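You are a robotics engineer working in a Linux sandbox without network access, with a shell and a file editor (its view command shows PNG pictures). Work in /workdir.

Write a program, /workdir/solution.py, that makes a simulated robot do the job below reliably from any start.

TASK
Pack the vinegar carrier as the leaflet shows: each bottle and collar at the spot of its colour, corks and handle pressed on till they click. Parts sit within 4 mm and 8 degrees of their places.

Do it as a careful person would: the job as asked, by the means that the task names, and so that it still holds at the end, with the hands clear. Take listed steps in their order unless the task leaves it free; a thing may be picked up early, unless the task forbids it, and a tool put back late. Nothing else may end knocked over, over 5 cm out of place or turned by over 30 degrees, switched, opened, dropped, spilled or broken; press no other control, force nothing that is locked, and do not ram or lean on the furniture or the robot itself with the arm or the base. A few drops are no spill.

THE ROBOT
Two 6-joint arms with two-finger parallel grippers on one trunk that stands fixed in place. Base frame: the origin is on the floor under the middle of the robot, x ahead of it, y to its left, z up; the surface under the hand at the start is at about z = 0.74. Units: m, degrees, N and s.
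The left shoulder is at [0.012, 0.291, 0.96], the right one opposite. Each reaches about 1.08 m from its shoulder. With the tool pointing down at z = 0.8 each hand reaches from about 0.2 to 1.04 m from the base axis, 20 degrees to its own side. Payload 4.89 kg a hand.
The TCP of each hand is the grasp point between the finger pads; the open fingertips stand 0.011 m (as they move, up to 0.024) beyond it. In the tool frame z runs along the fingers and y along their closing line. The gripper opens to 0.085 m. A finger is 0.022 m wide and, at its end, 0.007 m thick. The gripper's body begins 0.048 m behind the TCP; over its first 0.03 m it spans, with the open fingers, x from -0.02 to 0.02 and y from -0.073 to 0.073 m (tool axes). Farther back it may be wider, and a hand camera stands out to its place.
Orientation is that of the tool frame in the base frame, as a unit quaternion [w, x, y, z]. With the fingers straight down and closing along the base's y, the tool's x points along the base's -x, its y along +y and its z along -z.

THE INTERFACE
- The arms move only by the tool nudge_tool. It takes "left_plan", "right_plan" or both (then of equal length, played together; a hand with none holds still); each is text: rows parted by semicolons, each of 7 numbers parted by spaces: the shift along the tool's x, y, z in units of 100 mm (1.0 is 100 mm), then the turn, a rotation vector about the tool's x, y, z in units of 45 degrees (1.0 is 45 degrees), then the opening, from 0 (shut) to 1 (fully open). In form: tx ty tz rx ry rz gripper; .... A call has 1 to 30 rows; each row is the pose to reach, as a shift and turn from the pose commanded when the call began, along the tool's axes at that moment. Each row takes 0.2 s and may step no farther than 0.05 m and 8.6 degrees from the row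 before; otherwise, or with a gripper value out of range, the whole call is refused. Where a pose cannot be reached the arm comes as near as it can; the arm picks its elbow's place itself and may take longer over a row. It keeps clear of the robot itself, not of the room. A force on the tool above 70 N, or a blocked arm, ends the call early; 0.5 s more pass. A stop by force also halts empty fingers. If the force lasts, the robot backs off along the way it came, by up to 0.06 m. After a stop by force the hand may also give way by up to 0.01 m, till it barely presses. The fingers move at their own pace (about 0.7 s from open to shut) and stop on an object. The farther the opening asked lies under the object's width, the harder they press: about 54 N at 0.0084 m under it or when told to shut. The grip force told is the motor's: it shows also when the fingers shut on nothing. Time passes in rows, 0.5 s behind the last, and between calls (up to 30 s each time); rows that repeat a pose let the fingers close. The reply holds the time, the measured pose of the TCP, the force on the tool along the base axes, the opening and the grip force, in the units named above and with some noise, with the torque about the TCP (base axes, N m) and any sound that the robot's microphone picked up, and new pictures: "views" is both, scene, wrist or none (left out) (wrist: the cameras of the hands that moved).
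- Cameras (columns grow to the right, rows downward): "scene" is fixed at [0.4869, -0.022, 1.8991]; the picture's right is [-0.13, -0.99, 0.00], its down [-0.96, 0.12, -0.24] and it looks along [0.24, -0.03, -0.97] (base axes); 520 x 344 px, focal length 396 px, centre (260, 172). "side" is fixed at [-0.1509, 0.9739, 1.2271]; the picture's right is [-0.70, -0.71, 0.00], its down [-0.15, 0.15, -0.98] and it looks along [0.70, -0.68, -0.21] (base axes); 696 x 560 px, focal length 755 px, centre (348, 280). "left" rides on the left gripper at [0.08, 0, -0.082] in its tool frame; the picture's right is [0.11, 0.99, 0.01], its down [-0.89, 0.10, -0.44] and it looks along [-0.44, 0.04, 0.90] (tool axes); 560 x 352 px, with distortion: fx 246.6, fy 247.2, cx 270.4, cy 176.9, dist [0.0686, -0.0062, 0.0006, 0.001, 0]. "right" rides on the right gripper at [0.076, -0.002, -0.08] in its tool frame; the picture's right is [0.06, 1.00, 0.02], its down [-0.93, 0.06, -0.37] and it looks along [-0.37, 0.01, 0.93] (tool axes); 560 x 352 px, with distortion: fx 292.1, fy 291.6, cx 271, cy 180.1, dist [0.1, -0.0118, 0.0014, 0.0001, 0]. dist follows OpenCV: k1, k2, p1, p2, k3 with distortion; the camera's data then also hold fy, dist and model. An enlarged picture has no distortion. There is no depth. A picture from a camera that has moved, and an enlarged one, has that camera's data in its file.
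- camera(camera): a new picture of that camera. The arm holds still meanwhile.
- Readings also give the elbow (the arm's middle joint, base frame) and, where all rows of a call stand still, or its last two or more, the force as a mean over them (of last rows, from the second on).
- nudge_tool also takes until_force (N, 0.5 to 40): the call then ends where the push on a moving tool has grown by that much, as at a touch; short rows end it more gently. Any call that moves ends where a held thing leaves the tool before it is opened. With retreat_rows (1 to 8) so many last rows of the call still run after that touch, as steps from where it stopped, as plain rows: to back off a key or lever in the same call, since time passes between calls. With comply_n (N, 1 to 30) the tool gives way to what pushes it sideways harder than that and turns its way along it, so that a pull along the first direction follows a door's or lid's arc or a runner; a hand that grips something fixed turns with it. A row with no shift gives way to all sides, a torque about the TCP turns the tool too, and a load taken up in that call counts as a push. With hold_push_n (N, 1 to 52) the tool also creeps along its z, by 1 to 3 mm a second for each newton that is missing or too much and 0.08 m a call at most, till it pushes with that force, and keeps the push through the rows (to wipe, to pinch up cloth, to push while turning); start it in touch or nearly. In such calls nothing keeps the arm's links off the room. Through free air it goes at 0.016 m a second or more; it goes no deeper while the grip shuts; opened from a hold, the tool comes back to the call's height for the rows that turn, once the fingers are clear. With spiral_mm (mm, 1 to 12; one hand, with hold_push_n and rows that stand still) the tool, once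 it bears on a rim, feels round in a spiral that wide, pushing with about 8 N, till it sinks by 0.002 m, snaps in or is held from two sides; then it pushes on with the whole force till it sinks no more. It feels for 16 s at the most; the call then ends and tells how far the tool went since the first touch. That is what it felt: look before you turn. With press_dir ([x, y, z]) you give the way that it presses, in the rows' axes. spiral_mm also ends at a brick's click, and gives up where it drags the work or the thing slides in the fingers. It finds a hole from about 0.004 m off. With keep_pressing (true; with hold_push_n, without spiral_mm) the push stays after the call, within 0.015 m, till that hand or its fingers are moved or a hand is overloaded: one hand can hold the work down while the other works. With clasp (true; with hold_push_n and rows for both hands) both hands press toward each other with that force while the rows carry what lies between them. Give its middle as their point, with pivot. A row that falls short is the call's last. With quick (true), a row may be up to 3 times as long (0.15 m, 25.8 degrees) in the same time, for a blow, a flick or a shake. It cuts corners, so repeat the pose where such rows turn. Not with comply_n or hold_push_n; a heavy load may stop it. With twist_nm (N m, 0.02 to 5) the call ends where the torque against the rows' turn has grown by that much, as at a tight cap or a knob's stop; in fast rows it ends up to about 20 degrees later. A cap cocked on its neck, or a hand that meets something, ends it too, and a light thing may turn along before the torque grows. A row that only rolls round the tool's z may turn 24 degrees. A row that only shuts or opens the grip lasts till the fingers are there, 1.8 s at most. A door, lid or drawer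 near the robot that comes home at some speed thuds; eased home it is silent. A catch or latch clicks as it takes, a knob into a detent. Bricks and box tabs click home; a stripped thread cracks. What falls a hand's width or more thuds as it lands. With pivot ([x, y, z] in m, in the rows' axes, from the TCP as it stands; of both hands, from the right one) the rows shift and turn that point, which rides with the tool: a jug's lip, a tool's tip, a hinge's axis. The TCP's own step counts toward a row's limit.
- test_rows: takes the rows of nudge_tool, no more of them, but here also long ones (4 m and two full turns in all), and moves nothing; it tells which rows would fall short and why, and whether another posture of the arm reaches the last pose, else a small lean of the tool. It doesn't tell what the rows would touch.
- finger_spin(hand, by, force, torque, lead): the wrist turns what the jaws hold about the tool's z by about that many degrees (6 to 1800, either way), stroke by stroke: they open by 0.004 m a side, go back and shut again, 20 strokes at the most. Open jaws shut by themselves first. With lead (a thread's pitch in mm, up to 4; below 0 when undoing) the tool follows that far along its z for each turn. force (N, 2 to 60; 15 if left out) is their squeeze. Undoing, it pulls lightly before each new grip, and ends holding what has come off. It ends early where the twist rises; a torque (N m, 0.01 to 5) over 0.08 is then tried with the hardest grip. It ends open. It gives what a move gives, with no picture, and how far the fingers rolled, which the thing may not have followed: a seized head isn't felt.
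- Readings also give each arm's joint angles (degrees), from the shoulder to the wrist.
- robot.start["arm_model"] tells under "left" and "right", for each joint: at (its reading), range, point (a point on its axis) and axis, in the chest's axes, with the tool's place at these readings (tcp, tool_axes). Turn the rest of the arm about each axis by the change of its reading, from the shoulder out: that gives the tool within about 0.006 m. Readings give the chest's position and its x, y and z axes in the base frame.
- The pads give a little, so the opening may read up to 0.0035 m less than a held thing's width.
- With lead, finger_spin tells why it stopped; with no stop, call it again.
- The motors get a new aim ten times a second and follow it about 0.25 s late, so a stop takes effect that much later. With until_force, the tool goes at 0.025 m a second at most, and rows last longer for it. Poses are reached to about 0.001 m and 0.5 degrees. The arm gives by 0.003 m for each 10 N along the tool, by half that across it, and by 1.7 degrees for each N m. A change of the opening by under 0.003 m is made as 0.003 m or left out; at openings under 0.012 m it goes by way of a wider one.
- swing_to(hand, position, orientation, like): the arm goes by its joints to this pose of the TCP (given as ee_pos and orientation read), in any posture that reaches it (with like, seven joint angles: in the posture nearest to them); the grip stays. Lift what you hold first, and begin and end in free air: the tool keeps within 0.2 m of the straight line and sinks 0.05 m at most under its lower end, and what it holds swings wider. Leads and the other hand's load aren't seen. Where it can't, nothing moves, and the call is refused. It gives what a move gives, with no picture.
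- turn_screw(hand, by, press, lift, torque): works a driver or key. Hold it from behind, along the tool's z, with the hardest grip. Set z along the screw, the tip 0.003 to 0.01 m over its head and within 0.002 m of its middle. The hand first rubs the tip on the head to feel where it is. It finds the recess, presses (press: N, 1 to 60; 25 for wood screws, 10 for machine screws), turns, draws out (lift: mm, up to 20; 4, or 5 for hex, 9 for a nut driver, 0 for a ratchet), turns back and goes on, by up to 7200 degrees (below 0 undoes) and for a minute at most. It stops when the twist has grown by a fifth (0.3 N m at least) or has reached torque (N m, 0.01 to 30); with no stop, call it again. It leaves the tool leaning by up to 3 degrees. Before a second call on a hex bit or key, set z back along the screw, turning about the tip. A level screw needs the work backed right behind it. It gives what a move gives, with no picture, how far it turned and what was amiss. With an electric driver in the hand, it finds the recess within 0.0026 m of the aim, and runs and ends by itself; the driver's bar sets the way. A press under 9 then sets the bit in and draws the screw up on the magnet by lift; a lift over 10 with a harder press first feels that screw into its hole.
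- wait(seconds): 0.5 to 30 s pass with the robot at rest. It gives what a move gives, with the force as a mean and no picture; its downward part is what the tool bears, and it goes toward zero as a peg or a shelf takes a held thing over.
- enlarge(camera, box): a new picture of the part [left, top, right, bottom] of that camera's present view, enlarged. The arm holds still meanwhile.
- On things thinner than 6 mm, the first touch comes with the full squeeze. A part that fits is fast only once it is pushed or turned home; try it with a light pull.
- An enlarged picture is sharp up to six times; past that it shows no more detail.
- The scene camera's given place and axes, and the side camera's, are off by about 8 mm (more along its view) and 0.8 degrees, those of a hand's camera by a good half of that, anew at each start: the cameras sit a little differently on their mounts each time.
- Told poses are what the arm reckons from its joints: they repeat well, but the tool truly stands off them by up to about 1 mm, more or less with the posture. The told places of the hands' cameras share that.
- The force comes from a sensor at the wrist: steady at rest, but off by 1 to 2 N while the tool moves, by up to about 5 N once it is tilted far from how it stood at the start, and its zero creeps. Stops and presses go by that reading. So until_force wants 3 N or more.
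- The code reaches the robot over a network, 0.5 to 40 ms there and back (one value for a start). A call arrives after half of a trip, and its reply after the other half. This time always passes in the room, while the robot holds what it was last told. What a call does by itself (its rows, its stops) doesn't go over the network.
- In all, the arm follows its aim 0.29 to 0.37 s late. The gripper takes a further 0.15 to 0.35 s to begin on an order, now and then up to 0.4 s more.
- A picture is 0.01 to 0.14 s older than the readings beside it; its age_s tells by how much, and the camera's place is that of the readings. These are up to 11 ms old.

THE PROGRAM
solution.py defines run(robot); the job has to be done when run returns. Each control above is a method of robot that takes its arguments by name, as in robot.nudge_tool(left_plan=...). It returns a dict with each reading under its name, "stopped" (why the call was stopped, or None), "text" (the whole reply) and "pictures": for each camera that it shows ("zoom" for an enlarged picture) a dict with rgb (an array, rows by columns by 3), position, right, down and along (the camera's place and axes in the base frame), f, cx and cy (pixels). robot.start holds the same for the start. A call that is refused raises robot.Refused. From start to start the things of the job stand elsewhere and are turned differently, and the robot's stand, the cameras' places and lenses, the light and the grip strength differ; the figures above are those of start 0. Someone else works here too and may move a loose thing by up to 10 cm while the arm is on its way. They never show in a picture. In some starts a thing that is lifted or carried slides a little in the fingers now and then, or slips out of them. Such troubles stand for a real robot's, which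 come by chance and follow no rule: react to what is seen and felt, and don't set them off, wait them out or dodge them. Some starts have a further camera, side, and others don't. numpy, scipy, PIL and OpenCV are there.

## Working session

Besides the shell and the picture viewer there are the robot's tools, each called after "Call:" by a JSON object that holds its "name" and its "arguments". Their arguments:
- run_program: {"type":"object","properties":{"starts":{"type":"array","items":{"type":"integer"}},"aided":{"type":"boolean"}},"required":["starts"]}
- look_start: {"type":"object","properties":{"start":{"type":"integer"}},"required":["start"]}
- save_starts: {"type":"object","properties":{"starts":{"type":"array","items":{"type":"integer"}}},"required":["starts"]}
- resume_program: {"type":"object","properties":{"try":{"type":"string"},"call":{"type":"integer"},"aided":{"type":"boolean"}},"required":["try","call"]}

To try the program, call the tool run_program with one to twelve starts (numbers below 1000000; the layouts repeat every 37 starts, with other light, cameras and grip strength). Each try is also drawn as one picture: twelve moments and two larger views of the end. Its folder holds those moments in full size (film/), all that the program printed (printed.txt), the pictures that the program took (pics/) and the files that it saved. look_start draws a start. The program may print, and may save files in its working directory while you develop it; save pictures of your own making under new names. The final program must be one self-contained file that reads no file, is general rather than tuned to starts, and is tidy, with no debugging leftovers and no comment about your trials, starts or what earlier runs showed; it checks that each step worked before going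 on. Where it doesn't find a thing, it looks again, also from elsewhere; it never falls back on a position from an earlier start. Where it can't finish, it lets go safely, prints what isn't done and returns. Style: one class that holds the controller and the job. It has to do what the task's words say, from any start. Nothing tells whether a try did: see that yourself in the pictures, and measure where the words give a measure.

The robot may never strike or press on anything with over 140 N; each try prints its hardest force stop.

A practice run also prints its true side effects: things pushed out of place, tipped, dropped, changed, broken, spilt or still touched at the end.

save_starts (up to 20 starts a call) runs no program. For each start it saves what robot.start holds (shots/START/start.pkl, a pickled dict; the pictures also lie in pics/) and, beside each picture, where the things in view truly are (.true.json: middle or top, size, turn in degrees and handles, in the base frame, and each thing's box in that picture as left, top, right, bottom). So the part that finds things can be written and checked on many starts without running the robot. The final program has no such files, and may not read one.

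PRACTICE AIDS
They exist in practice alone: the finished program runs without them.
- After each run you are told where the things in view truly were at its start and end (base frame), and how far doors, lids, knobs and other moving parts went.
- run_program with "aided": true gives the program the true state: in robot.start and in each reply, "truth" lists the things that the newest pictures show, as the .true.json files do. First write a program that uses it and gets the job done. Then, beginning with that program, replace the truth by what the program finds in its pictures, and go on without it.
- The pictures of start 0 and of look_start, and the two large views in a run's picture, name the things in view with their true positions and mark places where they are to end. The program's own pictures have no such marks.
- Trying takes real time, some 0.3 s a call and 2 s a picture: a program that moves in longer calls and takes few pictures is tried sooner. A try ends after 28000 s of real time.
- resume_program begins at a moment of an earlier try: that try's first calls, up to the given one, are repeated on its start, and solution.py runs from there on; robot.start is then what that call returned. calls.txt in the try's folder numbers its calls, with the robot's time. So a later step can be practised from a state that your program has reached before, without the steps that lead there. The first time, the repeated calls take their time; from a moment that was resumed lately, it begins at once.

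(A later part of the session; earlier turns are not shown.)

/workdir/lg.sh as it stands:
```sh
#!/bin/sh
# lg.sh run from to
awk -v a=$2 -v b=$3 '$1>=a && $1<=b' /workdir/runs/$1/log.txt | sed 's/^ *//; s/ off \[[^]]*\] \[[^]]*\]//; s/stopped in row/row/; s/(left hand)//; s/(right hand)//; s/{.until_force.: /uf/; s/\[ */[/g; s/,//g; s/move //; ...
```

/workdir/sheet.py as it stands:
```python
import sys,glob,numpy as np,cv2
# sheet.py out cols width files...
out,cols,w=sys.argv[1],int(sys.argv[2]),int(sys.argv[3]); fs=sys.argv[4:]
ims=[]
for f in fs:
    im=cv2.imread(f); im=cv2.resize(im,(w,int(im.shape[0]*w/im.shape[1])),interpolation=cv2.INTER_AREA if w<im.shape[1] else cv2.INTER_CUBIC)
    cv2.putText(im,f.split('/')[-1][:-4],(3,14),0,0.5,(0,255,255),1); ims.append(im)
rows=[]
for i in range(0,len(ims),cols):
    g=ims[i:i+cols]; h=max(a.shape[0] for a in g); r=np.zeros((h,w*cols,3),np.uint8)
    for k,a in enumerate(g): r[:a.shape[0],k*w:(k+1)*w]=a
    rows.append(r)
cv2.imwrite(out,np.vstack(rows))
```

Call:
{"name": "run_program", "arguments": {"starts": [49,50,54,56,74], "aided": true}}

```text
start 49: the program ran to its end; ended at 586 s after 455 calls; force stops 0; side effects: none; picture: runs/022_start49/film.png
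truly, at the start (base frame, m): bottle carrier middle [0.666, 0.028, 0.852], turned 20.0 degrees; raspberry vinegar bottle middle [0.762, 0.163, 0.826], turned 43.0 degrees; red neck collar middle [0.745, -0.291, 0.744], turned 62.0 degrees; tarragon vinegar bottle middle [0.538, 0.199, 0.826], turned 35.0 degrees; green neck collar middle [0.7, -0.148, 0.744], turned -138.0 degrees; honey vinegar bottle middle [0.759, 0.297, 0.826], turned 82.0 degrees; yellow neck collar middle [0.77, -0.18, 0.744], turned -36.0 degrees; cork stopper middle [0.857, -0.341, 0.75], turned 22.0 degrees; cork stopper middle [0.871, 0.007, 0.75], turned 76.0 degrees; cork stopper middle [0.673, -0.342, 0.75], turned -99.0 degrees; oak handle middle [0.816, -0.166, 0.744], turned -76.0 degrees
truly, at the end (base frame, m): bottle carrier middle [0.668, 0.029, 0.852], turned 20.0 degrees; raspberry vinegar bottle middle [0.606, 0.007, 0.835], turned 24.0 degrees; red neck collar middle [0.606, 0.007, 0.894], turned 80.0 degrees; tarragon vinegar bottle middle [0.668, 0.03, 0.835], turned 22.0 degrees; green neck collar middle [0.668, 0.03, 0.894], turned -116.0 degrees; honey vinegar bottle middle [0.73, 0.052, 0.835], turned 27.0 degrees; yellow neck collar middle [0.73, 0.052, 0.894], turned 1.0 degrees; cork stopper middle [0.668, 0.03, 0.924], turned 47.0 degrees; cork stopper middle [0.73, 0.052, 0.924], turned 82.0 degrees; cork stopper middle [0.606, 0.007, 0.924], turned -79.0 degrees; oak handle middle [0.668, 0.029, 0.96], turned 20.0 degrees
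Setback: dropped
Setback: the fingers missed the yellow collar
The carrier is packed.
off 1.2/4 1.1/2 0.9/7 1.2 1.1 0.9 1.4 1.3 1.2 0.5
calls 455 clock 585.9 cpu 29 drop-bottle-30 bottle

start 50: the program ran to its end; ended at 794 s after 554 calls; force stops 0; side effects: none; picture: runs/022_start50/film.png
truly, at the start (base frame, m): bottle carrier middle [0.736, 0.012, 0.846], turned -101.0 degrees; raspberry vinegar bottle middle [0.653, 0.11, 0.821], turned 19.0 degrees; red neck collar middle [0.599, -0.378, 0.74], turned 151.0 degrees; tarragon vinegar bottle middle [0.862, 0.322, 0.821], turned -57.0 degrees; green neck collar middle [0.734, -0.157, 0.74], turned 132.0 degrees; honey vinegar bottle middle [0.892, 0.107, 0.821], turned -7.0 degrees; yellow neck collar middle [0.744, -0.222, 0.74], turned -27.0 degrees; cork stopper middle [0.826, 0.197, 0.746], turned 68.0 degrees; cork stopper middle [0.87, -0.026, 0.746], turned -58.0 degrees; cork stopper middle [0.604, -0.068, 0.746], turned -119.0 degrees; oak handle middle [0.863, -0.186, 0.74], turned -88.0 degrees; leaflet middle [1.013, -0.375, 0.872], turned -99.0 degrees
truly, at the end (base frame, m): bottle carrier middle [0.747, 0.012, 0.846], turned -108.0 degrees; raspberry vinegar bottle middle [0.767, 0.072, 0.829], turned -106.0 degrees; red neck collar middle [0.767, 0.072, 0.887], turned 147.0 degrees; tarragon vinegar bottle middle [0.748, 0.011, 0.829], turned -106.0 degrees; green neck collar middle [0.748, 0.011, 0.887], turned 160.0 degrees; honey vinegar bottle middle [0.728, -0.049, 0.829], turned -101.0 degrees; yellow neck collar middle [0.728, -0.049, 0.887], turned 45.0 degrees; cork stopper middle [0.728, -0.049, 0.916], turned -40.0 degrees; cork stopper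 middle [0.748, 0.011, 0.916], turned -31.0 degrees; cork stopper middle [0.767, 0.072, 0.916], turned -94.0 degrees; oak handle middle [0.747, 0.012, 0.952], turned -107.0 degrees
Setback: dropped
Setback: dropped
Setback: the cork has moved
The carrier is packed.
off 1.2/2 1.4/2 0.3/7 1.3 T180 1.4 0.4 1.3 1.5 0.4 0.7
calls 554 clock 793.5 cpu 42 drop-bottle-25 bottle bottle drop-collar-85 collar collar collar

start 54: the program ran to its end; ended at 1035 s after 715 calls; force stops 0; side effects: none; picture: runs/022_start54/film.png
truly, at the start (base frame, m): bottle carrier middle [0.62, 0.042, 0.851], turned 14.0 degrees; raspberry vinegar bottle middle [0.766, 0.263, 0.826], turned 179.0 degrees; red neck collar middle [0.67, -0.313, 0.748], turned 57.0 degrees; tarragon vinegar bottle middle [0.718, 0.425, 0.826], turned -30.0 degrees; green neck collar middle [0.819, -0.148, 0.748], turned -103.0 degrees; honey vinegar bottle middle [0.638, 0.232, 0.826], turned 75.0 degrees; yellow neck collar middle [0.779, -0.205, 0.748], turned -44.0 degrees; cork stopper middle [0.781, 0.026, 0.754], turned 154.0 degrees; cork stopper middle [0.744, -0.374, 0.754], turned 41.0 degrees; cork stopper middle [0.521, -0.137, 0.754], turned 29.0 degrees; oak handle middle [0.893, -0.06, 0.748], turned 79.0 degrees
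truly, at the end (base frame, m): bottle carrier middle [0.62, 0.042, 0.851], turned 14.0 degrees; raspberry vinegar bottle middle [0.56, 0.025, 0.834], turned 11.0 degrees; red neck collar middle [0.56, 0.026, 0.89], turned 120.0 degrees; tarragon vinegar bottle middle [0.621, 0.042, 0.834], turned 15.0 degrees; green neck collar middle [0.621, 0.042, 0.89], turned -102.0 degrees; honey vinegar bottle middle [0.68, 0.058, 0.834], turned -149.0 degrees; yellow neck collar middle [0.681, 0.058, 0.89], turned -32.0 degrees; cork stopper middle [0.68, 0.058, 0.919], turned 132.0 degrees; cork stopper middle [0.56, 0.025, 0.919], turned -173.0 degrees; cork stopper middle [0.621, 0.042, 0.919], turned 28.0 degrees; oak handle middle [0.62, 0.042, 0.954], turned 14.0 degrees
Setback: dropped
Setback: the yellow bottle has moved
Setback: dropped
Setback: dropped
Setback: the fingers missed the cork
Setback: the cork has moved
Setback: no grip gets the cork to its place
Setback: the cork has moved
Setback: the cork has moved
Setback: stopped in row 5 (right hand): the held thing left the tool; the commanded pose is now the 
The carrier is packed.
off 1.7/-3 1.1/1 0.8/-163 0.9 T180 1.2 1.1 1.6 1.0 0.7 0.7
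calls 715 clock 1035.2 cpu 68 drop-bottle-25 bottle bottle bottle drop-collar-85 drop-cork-85 cork cork cork cork cork cork cork cork cork cork cork cork

start 56: the program ran to its end; ended at 1081 s after 687 calls; force stops 0; side effects: none; picture: runs/022_start56/film.png
truly, at the start (base frame, m): bottle carrier middle [0.864, 0.082, 0.842], turned 11.0 degrees; raspberry vinegar bottle middle [0.94, 0.224, 0.819], turned -68.0 degrees; red neck collar middle [0.747, -0.094, 0.745], turned -69.0 degrees; tarragon vinegar bottle middle [0.66, 0.059, 0.819], turned 113.0 degrees; green neck collar middle [0.859, -0.357, 0.745], turned 74.0 degrees; honey vinegar bottle middle [0.934, 0.386, 0.819], turned 177.0 degrees; yellow neck collar middle [0.851, -0.246, 0.745], turned 106.0 degrees; cork stopper middle [0.649, -0.273, 0.751], turned -97.0 degrees; cork stopper middle [0.698, 0.003, 0.751], turned 3.0 degrees; cork stopper middle [0.718, -0.139, 0.751], turned -172.0 degrees; oak handle middle [0.949, -0.164, 0.745], turned -106.0 degrees
truly, at the end (base frame, m): bottle carrier middle [0.559, -0.118, 0.841], turned 35.0 degrees; raspberry vinegar bottle middle [0.512, -0.152, 0.826], turned 37.0 degrees; red neck collar middle [0.512, -0.152, 0.878], turned -79.0 degrees; tarragon vinegar bottle middle [0.56, -0.118, 0.826], turned 33.0 degrees; green neck collar middle [0.56, -0.118, 0.878], turned 111.0 degrees; honey vinegar bottle middle [0.608, -0.084, 0.826], turned 31.0 degrees; yellow neck collar middle [0.609, -0.084, 0.878], turned 141.0 degrees; cork stopper middle [0.608, -0.084, 0.906], turned -61.0 degrees; cork stopper middle [0.876, -0.361, 0.749], turned -149.0 degrees; cork stopper middle [0.701, -0.136,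 0.75], turned 161.0 degrees; oak handle middle [0.949, -0.164, 0.745], turned -106.0 degrees
Setback: dropped
Setback: dropped
Setback: the fingers missed the cork
Setback: the cork has moved
Setback: the fingers missed the cork
Setback: the fingers missed the cork
Setback: the cork has moved
Setback: the cork has moved
Setback: the cork has moved
Setback: the cork has moved
Setback: the cork has moved
Setback: the cork has moved
Setback: the cork has moved
Setback: the cork was not felt in its place
Setback: the cork was not felt in its place
Setback: the cork was not felt in its place
Setback: the cork was not felt in its place
Setback: the cork was not felt in its place
Setback: the cork was not felt in its place
Setback: the cork has moved
Setback: the cork has moved
Setback: the cork has moved
Setback: the cork has moved
Setback: the cork has moved
Setback: the cork has moved
Setback: the cork has moved
Setback: the cork has moved
Setback: the cork has moved
Setback: the cork has moved
Setback: the cork has moved
Setback: the cork has moved
Setback: the cork was not felt in its place
Setback: the cork was not felt in its place
Setback: the cork was not felt in its place
Setback: the cork was not felt in its place
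Setback: the cork was not felt in its place
Setback: the cork was not felt in its place
Not done: cork, cork, cork, handle.
off 0.7/2 1.1/-2 1.7/-4 0.5 1.0 2.7 117.8 59.7 2.4 437.0
calls 687 clock 1081.2 cpu 118 carrier drop-bottle-30 bottle bottle drop-cork-85 cork cork cork cork cork cork cork cork cork cork cork cork cork cork cork cork cork cork cork cork cork cork cork

start 74: the program ran to its end; ended at 1081 s after 731 calls; force stops 0; side effects: none; picture: runs/022_start74/film.png
truly, at the start (base frame, m): bottle carrier middle [0.762, 0.083, 0.854], turned 50.0 degrees; raspberry vinegar bottle middle [1.021, 0.445, 0.829], turned -74.0 degrees; red neck collar middle [0.805, -0.19, 0.748], turned -112.0 degrees; tarragon vinegar bottle middle [0.851, 0.377, 0.829], turned 68.0 degrees; green neck collar middle [0.853, -0.049, 0.748], turned 139.0 degrees; honey vinegar bottle middle [1.052, 0.337, 0.829], turned -119.0 degrees; yellow neck collar middle [0.695, -0.288, 0.748], turned -61.0 degrees; cork stopper middle [0.739, -0.052, 0.754], turned 53.0 degrees; cork stopper middle [0.811, -0.369, 0.754], turned 8.0 degrees; cork stopper middle [0.647, -0.024, 0.754], turned 75.0 degrees; oak handle middle [0.912, -0.123, 0.748], turned 78.0 degrees
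truly, at the end (base frame, m): bottle carrier middle [0.613, 0.113, 0.854], turned 50.0 degrees; raspberry vinegar bottle middle [0.573, 0.063, 0.837], turned 55.0 degrees; red neck collar middle [0.573, 0.064, 0.895], turned -92.0 degrees; tarragon vinegar bottle middle [0.612, 0.114, 0.837], turned 52.0 degrees; green neck collar middle [0.613, 0.114, 0.895], turned 175.0 degrees; honey vinegar bottle middle [0.653, 0.163, 0.837], turned 49.0 degrees; yellow neck collar middle [0.653, 0.163, 0.895], turned -12.0 degrees; cork stopper middle [0.653, 0.163, 0.924], turned 149.0 degrees; cork stopper middle [0.612, 0.114, 0.924], turned 58.0 degrees; cork stopper middle [0.573, 0.063, 0.924], turned 131.0 degrees; oak handle middle [0.613, 0.113, 0.96], turned 50.0 degrees
Setback: dropped
Setback: stopped in row 5 (left hand): the held thing left the tool; the commanded pose is now the m
Setback: the red collar has moved
Setback: dropped
Setback: the cork has moved
Setback: no grip gets the cork to its place
Setback: no grip gets the cork to its place
Setback: the cork has moved
The carrier is packed.
off 1.0/5 1.4/2 1.0/-1 0.9 1.0 1.0 1.0 1.4 1.0 0.6
calls 731 clock 1080.8 cpu 71 carrier drop-bottle-0 bottle bottle drop-cork-85 cork cork cork cork cork cork cork cork cork cork cork
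```

```bash
cd /workdir && grep -B27 'missed the yellow' runs/022_start49/log.txt | grep -o 'op .*' | tr -s ' ' | awk 'NR%2==1' | tr '\n' ' '; echo; f(){ grep -v ' move ' runs/$1/log.txt | grep "$2" | grep 'took\|@@\|!!\|grip \|True' | tr -s ' ' | sed 's/^ //; s/ d \[.*\] raw \[[^]]*\]//; s/ d \[[^]]*\]//; s/measure/M/; s/cork //; s/ sh [0-9.]*//' | cut -d' ' -f1,3- | cut -c1-110 | awk -v a=$3 -v b=$4 '$1>=a && $1<=b'; }; f 022_start56 cork 385 500;  echo ...;  n=$(grep -m1 'not felt' runs/022_start56/log.txt | awk '{print $1}'); f 022_start56 cork $((n-30)) $n
```

```text
op 39.6/39.3 g 0.1  op 39.6/39.3 g 0.0  op 39.6/39.3 g 0.1  op 39.6/39.3 g 0.1  op 39.6/39.3 g 0.0  op 39.6/39.3 g 0.0  op 39.6/39.3 g 0.0  op 39.6/39.3 g 0.0  op 39.6/39.3 g 0.0  op 39.6/39.3 g 0.2  op 39.6/39.3 g 0.1  op 39.6/39.3 g 0.1  op 39.6/39.3 g 0.1  op 50.4/50.8 g 0.0  
387 M right True sup 0.62/0.47 TIP 69 [ 713. -130.6 737.9] err [5. 5.4 2.8] tilt 68 yaw 45.6
391 !! Setback: the fingers missed the cork
394 M right True sup 0.64/0.62 TIP 69 [ 701.1 -134. 737.9] err [0.1 2. 2.8] tilt 68 yaw 75.0
396 M right True sup 0.67/0.66 TIP 69 [ 700.8 -134. 737.9] err [-0.2 2. 2.8] tilt 68 yaw 74.2
399 M right True sup 0.63/0.52 TIP 69 [ 704.9 -127.9 737.9] err [3.9 8.1 2.8] tilt 68 yaw 73.0
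399 !! Setback: the has moved
402 M right True sup 0.66/0.50 TIP 69 [ 876.8 -360.2 737.9] err [0.8 0.8 3.8] tilt 68 yaw 79.5
404 M right True sup 0.67/0.53 TIP 69 [ 876.6 -360.1 737.9] err [0.6 0.9 3.8] tilt 68 yaw 79.8
407 M right True sup 0.69/0.66 TIP 69 [ 879.8 -367.4 737.9] err [ 3.8 -6.4 3.8] tilt 68 yaw 78.7
407 !! Setback: the has moved
410 M right True sup 0.70/0.57 TIP 69 [ 876.6 -359.9 737.9] err [0.6 1.1 3.8] tilt 68 yaw 79.5
412 M right True sup 0.68/0.55 TIP 69 [ 876.6 -359.9 737.9] err [0.6 1.1 3.8] tilt 68 yaw 79.5
415 M right True sup 0.68/0.63 TIP 69 [ 879.8 -367.6 737.9] err [ 3.8 -6.6 3.8] tilt 68 yaw 78.7
415 !! Setback: the has moved
418 M right True sup 0.65/0.54 TIP 69 [ 876.8 -360. 737.9] err [0.8 1. 3.8] tilt 68 yaw 79.8
420 M right True sup 0.69/0.53 TIP 69 [ 876.8 -360.1 737.9] err [0.8 0.9 3.8] tilt 68 yaw 79.4
423 M right True sup 0.60/0.46 TIP 69 [ 880.9 -368. 737.9] err [ 4.9 -7. 3.8] tilt 68 yaw 72.8
423 !! Setback: the has moved
426 M right True sup 0.69/0.60 TIP 69 [ 876.7 -360. 737.9] err [0.7 1. 3.8] tilt 68 yaw 79.7
428 M right True sup 0.69/0.63 TIP 69 [ 876.6 -359.9 737.9] err [0.6 1.1 3.8] tilt 68 yaw 80.0
431 M right True sup 0.67/0.63 TIP 69 [ 879.9 -367.3 737.9] err [ 3.9 -6.3 3.8] tilt 68 yaw 78.5
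431 !! Setback: the has moved
434 M right True sup 0.68/0.57 TIP 69 [ 876.7 -359.9 737.9] err [0.7 1.1 3.8] tilt 68 yaw 79.9
436 M right True sup 0.69/0.59 TIP 69 [ 876.6 -360. 737.9] err [0.6 1. 3.8] tilt 68 yaw 80.0
439 M right True sup 0.60/0.49 TIP 69 [ 880.8 -367.8 737.9] err [ 4.8 -6.8 3.8] tilt 68 yaw 73.1
439 !! Setback: the has moved
442 M right True sup 0.67/0.55 TIP 69 [ 876.9 -360.1 737.9] err [0.9 0.9 3.8] tilt 68 yaw 79.9
444 M right True sup 0.66/0.54 TIP 69 [ 876.9 -360.1 737.9] err [0.9 0.9 3.8] tilt 68 yaw 79.9
447 M right True sup 0.66/0.60 TIP 69 [ 879.9 -367.9 737.9] err [ 3.9 -6.9 3.8] tilt 68 yaw 78.7
447 !! Setback: the has moved
450 M right True sup 0.90/0.86 [ 649.2 -270.7 737.9] err [0.2 2.3 0. ] tilt 0
452 M right True sup 0.57/0.52 TIP 69 [ 701. -134. 737.9] err [-0. 2. 2.8] tilt 68 yaw 74.4
455 M right True sup 0.94/0.92 [ 648.9 -271.4 737.9] err [-0.1 1.6 0. ] tilt 0
459 took sup 0.86/0.79 [-0.6 -0.2 22.4] 0.0 err [0.2 1.5 0. ] tilt 0
463 grip sup 0.87/0.83 [-0.6 -0.2 22.4] -0.8 err [ 1. 1.7 -0.9] tilt 0
466 grip sup 0.89/0.84 [-0.6 -0.2 22.4] -0.7 err [ 0.6 1.9 -0.7] tilt 0
474 M right True sup 0.95/0.92 [608.7 -82.5 891.7] err [ 0.7 1.5 -1.2] tilt 0
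477 !! Setback: the was not felt in its place
487 !! Setback: the was not felt in its place
497 !! Setback: the was not felt in its place
...
447 M right True sup 0.66/0.60 TIP 69 [ 879.9 -367.9 737.9] err [ 3.9 -6.9 3.8] tilt 68 yaw 78.7
447 !! Setback: the has moved
450 M right True sup 0.90/0.86 [ 649.2 -270.7 737.9] err [0.2 2.3 0. ] tilt 0
452 M right True sup 0.57/0.52 TIP 69 [ 701. -134. 737.9] err [-0. 2. 2.8] tilt 68 yaw 74.4
455 M right True sup 0.94/0.92 [ 648.9 -271.4 737.9] err [-0.1 1.6 0. ] tilt 0
459 took sup 0.86/0.79 [-0.6 -0.2 22.4] 0.0 err [0.2 1.5 0. ] tilt 0
463 grip sup 0.87/0.83 [-0.6 -0.2 22.4] -0.8 err [ 1. 1.7 -0.9] tilt 0
466 grip sup 0.89/0.84 [-0.6 -0.2 22.4] -0.7 err [ 0.6 1.9 -0.7] tilt 0
474 M right True sup 0.95/0.92 [608.7 -82.5 891.7] err [ 0.7 1.5 -1.2] tilt 0
477 !! Setback: the was not felt in its place
```

```bash
cd /workdir && grep -B27 'missed the yellow' runs/022_start49/log.txt | grep -o 'op .*' | tr -s ' ' | awk 'NR%2==0' | tr '\n' ' '; echo; ./lg.sh 022_start56 468 478; cd runs/022_start56;  python3 ../../sheet.py /workdir/v/a.png 2 560 m404_cork.jpg m407_cork.jpg m396_cork.jpg m455_cork.jpg
```

```text
op 34.7/34.8 g 0.1  op 34.7/34.5 g 0.0  op 34.7/34.2 g 0.0  op 33.6/33.9 g 0.0  op 33.6/33.6 g 0.1  op 33.6/33.3 g 0.2  op 32.9/33.0 g 0.0  op 32.9/32.7 g 0.2  op 32.9/32.4 g 0.0  op 31.5/32.1 g 0.1  op 31.5/31.8 g 0.0  op 31.5/31.5 g 0.0  op 31.5/31.2 g 0.1  
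468 r 3 [607.9 -83.1 945.9] F [-0.4 0.2 0.8] op 27.7/0.0 g 41.1 
469 r 10 [608.2 -83.2 935.1] F [-0.2 0.2 0.8] op 27.7/0.0 g 40.5 uf4} 
470 r 4 [608.3 -83. 927.6] F [-0.7 0.1 8.3] op 27.7/0.0 g 40.8 uf10} 
471 r 3 [608.2 -83. 927.7] F [-0.2 0.6 0.1] op 44.0/44.1 g 0.1 
472 r 3 [607.8 -82.9 1035.9] F [-0.3 0.5 -0.8] op 44.0/44.1 g 0.0 
473 r 1 [608. -82.9 1037.1] F [0.1 1.0 -0.8] op 44.0/44.1 g 0.1 
474 M right cork True sup 0.95/0.92 sh 1.00 [608.7 -82.5 891.7] d [0.5 0.4] err [0.7 1.5 -1.2] tilt 0
475 r 1 [608. -82.8 1037.1] F [-0.4 0.4 -0.7] op 0.0/0.0 g 32.8 
476 r 3 [608.1 -82.7 953.5] F [-0.5 0.5 0.6] op 0.0/0.0 g 33.1 
477 r 5 [608.4 -82.7 933.7] F [-0.4 0.3 1.0] op 0.0/0.0 g 32.8 uf5} 
477 !! Setback: the cork was not felt in its place
477 == pack cork
478 r 3 [608.5 -83.6 1037.5] F [-0.3 0.1 -0.2] op 0.0/0.0 g 32.7 
```

```bash
cd /workdir && ./lg.sh 022_start56 479 498 | grep -v ' M '; grep -A12 'missed the yellow' runs/022_start49/log.txt | grep 'moved\|yellow' | cut -c1-140 | head -4; grep -h -B2 'hold_push' runs/019_start19/log.txt | head -3 | cut -c1-150; grep calib runs/022_start56/log.txt runs/019_start19/log.txt | cut -c1-170
```

```text
479 r 12 [320.4 -420.6 1118.1] F [-0.2 0.6 0.0] op 0.0/0.0 g 33.2 
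482 r 9 [510.3 -147.9 1037.3] F [-0.1 0.1 -0.1] op 26.9/27.3 g 0.0 
485 r 3 [609.4 -81.7 1037.1] F [-0.5 -0.3 0.2] op 0.0/0.0 g 33.0 
486 r 3 [609.7 -81.7 954. ] F [-0.2 -0.2 0.6] op 0.0/0.0 g 33.3 
487 r 5 [609.5 -81.6 934.3] F [-0.3 0.9 0.6] op 0.0/0.0 g 33.0 uf5} 
487 !! Setback: the cork was not felt in its place
487 == pack cork
488 r 3 [608.5 -81.6 1037.5] F [-0.1 -0.1 -0.6] op 0.0/0.0 g 33.0 
489 r 12 [321.4 -420.8 1119.7] F [0.4 0.6 -0.2] op 0.0/0.0 g 33.5 
492 r 9 [510.8 -147.9 1037.2] F [-0.5 -0.5 0.2] op 26.9/27.3 g 0.0 
495 r 3 [609.6 -81.5 1037.5] F [-0.3 0.5 0.9] op 0.0/0.0 g 33.2 
496 r 3 [610. -81.9 954.5] F [-0.5 0.1 0.9] op 0.0/0.0 g 32.7 
497 r 6 [610.2 -81.7 934.2] F [0.1 0.3 0.6] op 0.0/0.0 g 32.5 uf5} 
497 !! Setback: the cork was not felt in its place
497 == pack cork
498 r 3 [609.3 -82.3 1038. ] F [-0.4 0.2 -0.2] op 0.0/0.0 g 32.9 
293 380.5 !! Setback: the fingers missed the yellow collar
293 380.5 == pack yellow collar
296 383.6 ** moved yellow neck collar [ 775. -273.  744.] by 83 tilt 0
296 383.6 measure right yellow collar False sup 0.27/0.07 sh 1.00 TIP 90 [ 750.7 -169.1  735.3] d [-19.5  12.6] err [-24.3 103.9  -0.3] tilt
301 436.0   move r 3 [ 546.9 -146.8  954. ] off [ 0.3 -0.1 -0.4] [0.1 0.1 0.3] F [1.4, 0.8, -0.1] op 0.0/0.0 g 33.6    
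302 437.5   move r 5 [ 546.7 -147.   943.5] off [ 0.1 -0.3  9.1] [0.1 0.1 0.1] F [0.4, 0.2, 1.8] op 0.0/0.0 g 33.7 {'until_force': 5}  stopped in row 
303 439.8   move r 8 [ 547.9 -146.7  941.5] off [ 1.2  0.1 -2. ] [ 0.  -0.6  0.2] F [-5.0, -1.5, 52.0] op 0.0/0.0 g 33.9 {'hold_push_n': 52} snap  
runs/022_start56/log.txt: 32  42.9 calib left sup 0.81 scale 0.9378 [-3.3  4.2  4.2] [ 0.5  0.  -0.2] table 0.7379 [0. 0. 0.] [-16.2   4.   -2.1] -1 ('red', 'green', 'yel
runs/022_start56/log.txt: 71 107.5 calib right sup 0.92 scale 0.9378 [ 6.8  7.7 -9.4] [0.8 0.4 0. ] table 0.7379 [ 0.   0.  -8.9] [-16.2   4.   -2.1] -1 ('red', 'green', 
runs/019_start19/log.txt: 32  44.9 calib left sup 0.82 scale 0.9406 [-1.1  0.9 -6.8] [0.1 0.1 0.1] table 0.7382 [0. 0. 0.] [-3.9  2.8 -1.8] -1 ('red', 'green', 'yellow') 
runs/019_start19/log.txt: 71 109.0 calib right sup 0.92 scale 0.9383 [-1.7 -1.9  8.7] [-0.6 -0.2 -0.6] table 0.7382 [0.  0.  0.5] [-3.9  2.8 -1.8] -1 ('red', 'green', 'ye
```

View /workdir/v/a.png

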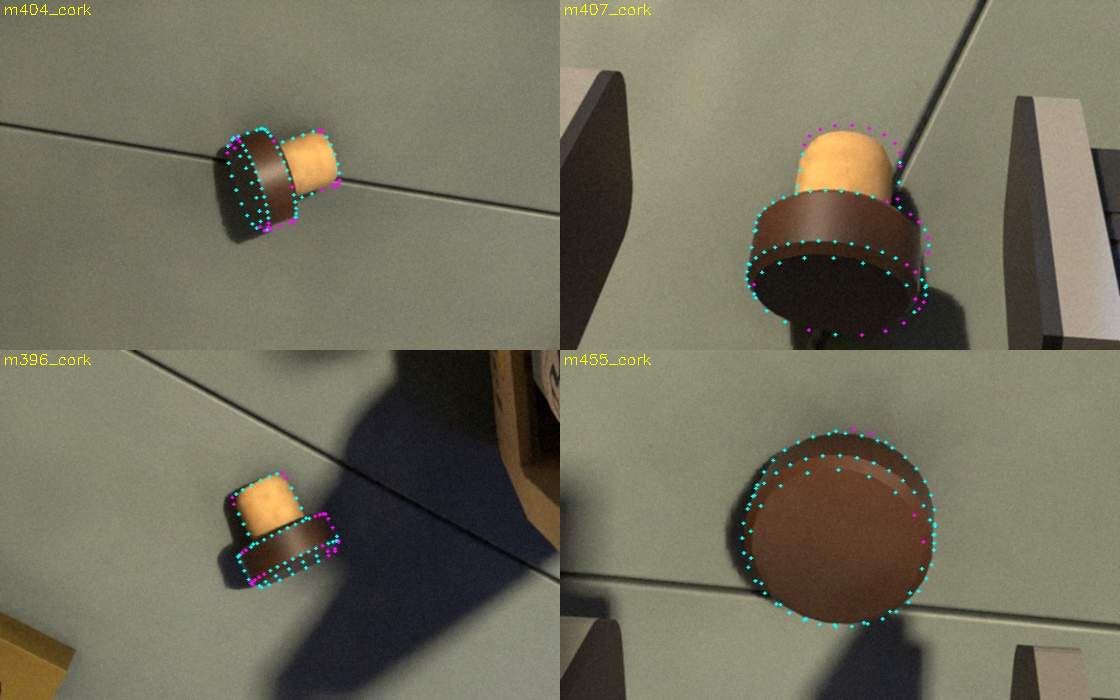

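```bash
cd /workdir && ls && wc -l src/* && cat build.sh && ./lg.sh 022_start56 50 71
```

```text
bench.py
build.sh
data.py
dbg.py
debug_tail.py
e1.py
e2.py
e3.py
e4.py
e5.py
e6.py
e7.py
e8.py
ed.py
final.py
lab.py
lab_data.py
lg.sh
lib0.py
mont.py
mont2.py
p1.py
p10.py
p2.py
p3.py
p4.py
p5.py
p6.py
p7.py
p8.py
p9.py
pics
q1.py
q2.py
q3.py
q4.py
q5.py
q6.py
rp.py
runs
sheet.py
shots
solution.py
src
src_v1
st.py
start0
t1.py
t2.py
t3.py
t4.py
t5.py
t6.py
t7.py
t8.py
t9.py
v
x1_tail.py
x2_tail.py
  296 src/a_shapes.py
  231 src/b_vision.py
  161 src/c_find.py
  145 src/d_arms.py
  899 src/e_job.py
 1732 total
#!/bin/sh
cd /workdir
cat src/*.py > final.py
if [ "$1" = final ]; then cp final.py solution.py; else cat final.py debug_tail.py > solution.py; fi
python3 -c "import solution"
50 r 9 [513.4 -142.9 1037.7] F [-0.7 0.2 -0.3] op 26.9/27.3 g 0.0 
51 M right carrier True sup 0.77/0.73 sh 1.00 [566.5 -121.4 737.9] d [1.5 -8.8] err [1.5 -7.4 -0.5] tilt 0 yaw -0.4
53 M right carrier True sup 0.76/0.72 sh 1.00 [566.3 -121.7 737.9] d [-0.2 -0.3] err [1.3 -7.7 -0.5] tilt 0 yaw -0.4
54 M right cork True sup 0.89/0.88 sh 1.00 [655.2 -280.7 737.9] d [4.5 -11.9] err [6.2 -7.7 0. ] tilt 0
55 r 5 [479.7 20.3 1038.1] F [-0.1 -0.7 -0.3] op 0.0/0.0 g 32.7 
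56 r 6 [480.5 20.2 802.5] F [-0.5 0.1 0.2] op 0.0/0.0 g 32.8 
57 r 29 [481.5 28.5 770.8] F [-0.4 -0.3 -0.3] op 0.0/0.0 g 32.9 uf4} row 23 : the arm was blocked (forearm on something outside) 
58 r 7 [481.6 27.6 1038.4] F [-0.8 0.1 -0.9] op 0.0/0.0 g 32.6 
59 r 5 [566.4 -122.2 1037.3] F [-0.8 0.6 -0.6] op 85.1/85.0 g 0.0 
60 M right carrier True sup 0.77/0.68 sh 1.00 [566.7 -121.4 737.9] d [0.4 0.2] err [0.7 -7.4 -0.5] tilt 0 yaw -0.2
61 r 1 [566.6 -122. 1058.2] F [-0.4 0.4 -0.8] op 85.1/85.0 g 0.0 
62 r 20 [583.1 -176.2 1058.3] F [-1.1 0.9 -0.4] op 85.1/85.0 g 0.0 
63 r 2 [585.1 -181.9 1057.8] F [-0.6 0.7 -0.4] op 85.1/85.0 g 0.0 
65 r 12 [520.2 -55.7 1037.3] F [-0.3 -0.3 0.1] op 85.1/85.0 g 0.1 
67 r 2 [520.4 -56. 1097.7] F [-0.3 0.2 -1.3] op 85.1/85.0 g 0.1 
68 r 12 [548.8 -60.7 1098.3] F [-0.8 0.5 -0.9] op 85.1/85.0 g 0.1 
70 r 12 [612.4 -187.1 1038. ] F [-0.8 0.7 -0.2] op 85.1/85.0 g 0.0 
71 calib right sup 0.92 scale 0.9378 [6.8 7.7 -9.4] [0.8 0.4 0. ] table 0.7379 [0. 0. -8.9] [-16.2 4. -2.1] -1 ('red' 'green' 'yellow') err [-0.5 1.6 
71 == pack green bottle
```

```bash
cd /workdir && cat src/d_arms.py
```

```text
# ---------------------------------------------------------------- the arms

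FULL_OPENING = 0.085
UPPER_ARM, FOREARM, WRIST_ASIDE, WRIST_AHEAD, HAND_LENGTH = 0.425, 0.392, 0.134, 0.1, 0.242
TRAVEL = 0.30       # height of the TCP over the table at which the hand clears everything
PAD = 0.011         # from a pad's middle to its sides and to the fingertip
PINCH = np.array([0, 0, 0.013])     # the middle of the pads, in the tool's frame
GIVE = 0.0003       # how far the arm yields to a newton along the tool
EASY_REACH = 0.85   # from an arm's foot, with the hand upright at that height


def tool_pose(place, heading):
    """The hand pointing down, with its camera looking toward the heading."""
    return pose_of(place, (0, 0, heading)) @ pose_of(turn=(0, 180, 0))


def lean_of(tool):
    return 180 - tilt_of(tool)


def leaned(tool, way, angle):
    return turned_in_place(tool, angle * toward(way - 90))


def tip_reach(opening):
    """How far the fingertips stand beyond the TCP."""
    return np.interp(opening, (0.026, 0.047, 0.066, 0.085), (0.024, 0.0215, 0.0175, 0.011))


def lowest_tip(tool, width):
    """The height of the lowest corner of the fingertips, as they close on a width."""
    corners = grid((-PAD, PAD), (-width / 2 - 0.008, width / 2 + 0.008)) + (0, 0, tip_reach(width))
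    return apply(tool, corners)[:, 2].min()


def grip_for(tool, thing):
    """The pose of a thing's own axes in the tool's frame, once the pads have squared and centred it."""
    grip = inverse(tool) @ thing.pose
    if thing.model.tipped:
        top = -tool[:3, 2] if thing.kind == "collar" or thing.model.round else thing.pose[:3, 0]
        yaw = heading_of(tool) + 180 * (toward(heading_of(tool)) @ top < 0)
        grip = inverse(tool) @ pose_of(thing.pose[:3, 3], (0, 0, yaw)) @ frame_of(thing.model, thing.scale)
    if thing.kind == "handle":
        grip = turned_about(grip, PINCH, wrapped(90 - bearing(grip[:3, 1]), 180) * np.array([0, 0, 1]))
    return grip if thing.kind == "carrier" else shifted(grip, (0, -grip[1, 3], 0))


def told_pose(reply, name):
    pose = pose_of(reply[f"{name}_ee_pos"])
    pose[:3, :3] = Rotation.from_quat(np.roll(reply[f"{name}_orientation"], -1)).as_matrix()
    return pose


def arm_for(hand, tool):
    """The arm's posture for a pose of the TCP: where its joints are, and if it gets there."""
    wrist = apply(tool, (0, 0, -HAND_LENGTH))
    out = wrist - hand.foot
    swing = bearing(out) + hand.side * np.degrees(np.arcsin(min(1, WRIST_ASIDE / length(out[:2]))))
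    across = toward(swing + 90)
    ahead = unit(np.cross(tool[:3, 2], across))
    knuckle = wrist - WRIST_AHEAD * ahead
    end = knuckle + hand.side * WRIST_ASIDE * across
    stretch, line = length(end - hand.foot), unit(end - hand.foot)
    along = min(UPPER_ARM, (stretch ** 2 + UPPER_ARM ** 2 - FOREARM ** 2) / (2 * stretch))
    elbow = hand.foot + along * line + np.sqrt(UPPER_ARM ** 2 - along ** 2) * np.cross(line, across)
    twist = bearing((-ahead @ tool[:3, 0], -ahead @ tool[:3, 1]))
    return SimpleNamespace(joints=(wrist, knuckle, end, elbow), swing=swing, twist=twist,
                           spare=UPPER_ARM + FOREARM - 0.008 - stretch)


def reaches(hand, tool):
    """Whether the arm gets to the pose, and to a little over it."""
    arms = [arm_for(hand, shifted(tool, (0, 0, lift))) for lift in (0, 0.07)]
    return all(0 < arm.spare < 0.6 and abs(arm.twist) < 165 for arm in arms)


def lookout(hand, place, heading):
    """A pose for looking that the arm can take, as near as may be to the one asked for."""
    out = (place - hand.foot) * (1, 1, 0)
    tool = tool_pose(hand.foot + unit(out) * min(length(out), EASY_REACH + 0.05), heading)
    twist = arm_for(hand, tool).twist
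    return turned_in_place(tool, (0, 0, np.clip(twist, -155, 155) - twist))


def within_reach(hand, tool):
    """The pose, leaned outward as little as it takes for the arm to get there."""
    way = bearing(tool[:3, 3] - hand.foot)
    for _ in range(25):
        if arm_for(hand, tool).spare > 0:
            break
        tool = leaned(tool, way, 1.5)
    return tool


def between(start, end, pace, spin=0.0):
    """Poses from one to the other, in steps that a row may take; `spin` tells which way round."""
    shift = end[:3, 3] - start[:3, 3]
    rest = turn_of(end @ inverse(turned_in_place(start, (0, 0, spin))))
    count = max(1, int(np.ceil(max(length(shift) / pace, (abs(spin) + length(rest)) / 8) - 0.02)))
    return [shifted(turned_in_place(turned_in_place(start, (0, 0, part * spin)), part * rest), part * shift)
            for part in np.arange(1, count + 1) / count]


def rows_to(hand, start, end, pace):
    """A straight way for the TCP on which the wrist stays within its range."""
    before, after = arm_for(hand, start), arm_for(hand, end)
    rows = [start]
    for pose in between(start, end, pace, after.swing + after.twist - before.swing - before.twist):
        rows += between(rows[-1], within_reach(hand, pose), 0.048)
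    return rows[1:]


def finger_bodies(opening):
    """The fingertips, the links behind them and the palm, in the tool's frame."""
    half, tip = opening / 2 / MM, tip_reach(opening) / MM
    finger = [(half + 0.5, tip), (half + 8, tip), (half + 14, tip - 38), (half + 0.5, tip - 38)]
    links = [(half + 2, tip - 35), (half + 26, tip - 38), (half + 34, tip - 48), (54 + 0.4 * half, -80), (8, -80)]
    bodies = [solid([(x, side * y, z) for x in (-depth, depth) for y, z in section])
              for depth, section in ((11.5, finger), (19, links)) for side in (-1, 1)]
    return bodies + [block((-18, 18), (-25, 25), (-100, -46))]


def arm_spheres(hand, tool, opening):
    """Centres and radii of spheres that cover the fingers, hand, camera, wrist and forearm."""
    half, tip = opening / 2 / MM, tip_reach(opening) / MM
    spheres = [(*(hand.rig[:3, 3] / MM + (6, 0, -13)), 22), (55, 0, -110, 15)]
    spheres += [(0, 0, z, 41) for z in (-90, -120, -150, -180, -210)]
    for side in (-1, 1):
        spheres += [(x, side * (half + 4), tip - up, 5) for x in (-7, 7) for up in (5, 20)]
        spheres += [(x, side * (half + 7), tip - 45, 10) for x in (-10, 10)]
        spheres += [(0, side * (half + 21), tip - 50, 14), (0, side * (40 + 0.4 * half), -68, 19)]
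        spheres += [(-41, side * 10, z, 16) for z in (-92, -110)]
    spheres = np.array(spheres) * MM
    joints = arm_for(hand, tool).joints
    links = np.vstack([np.linspace(a, b, count) for a, b, count in zip(joints, joints[1:], (3, 4, 9))])
    return np.vstack([apply(tool, spheres[:, :3]), links]), np.r_[spheres[:, 3], np.full(len(links), 0.05)]


def clearance(hand, tool, opening, obstacles):
    """The least gap between the arm and the obstacle points, on the way down to this pose too."""
    centres, radii = arm_spheres(hand, tool, opening)
    dx, dy, dz = (centres[:, None, k] - obstacles[:, k] for k in range(3))
    return float((np.sqrt((dx * dx + dy * dy + dz.clip(min=0) ** 2).min(1, initial=1)) - radii).min())
```

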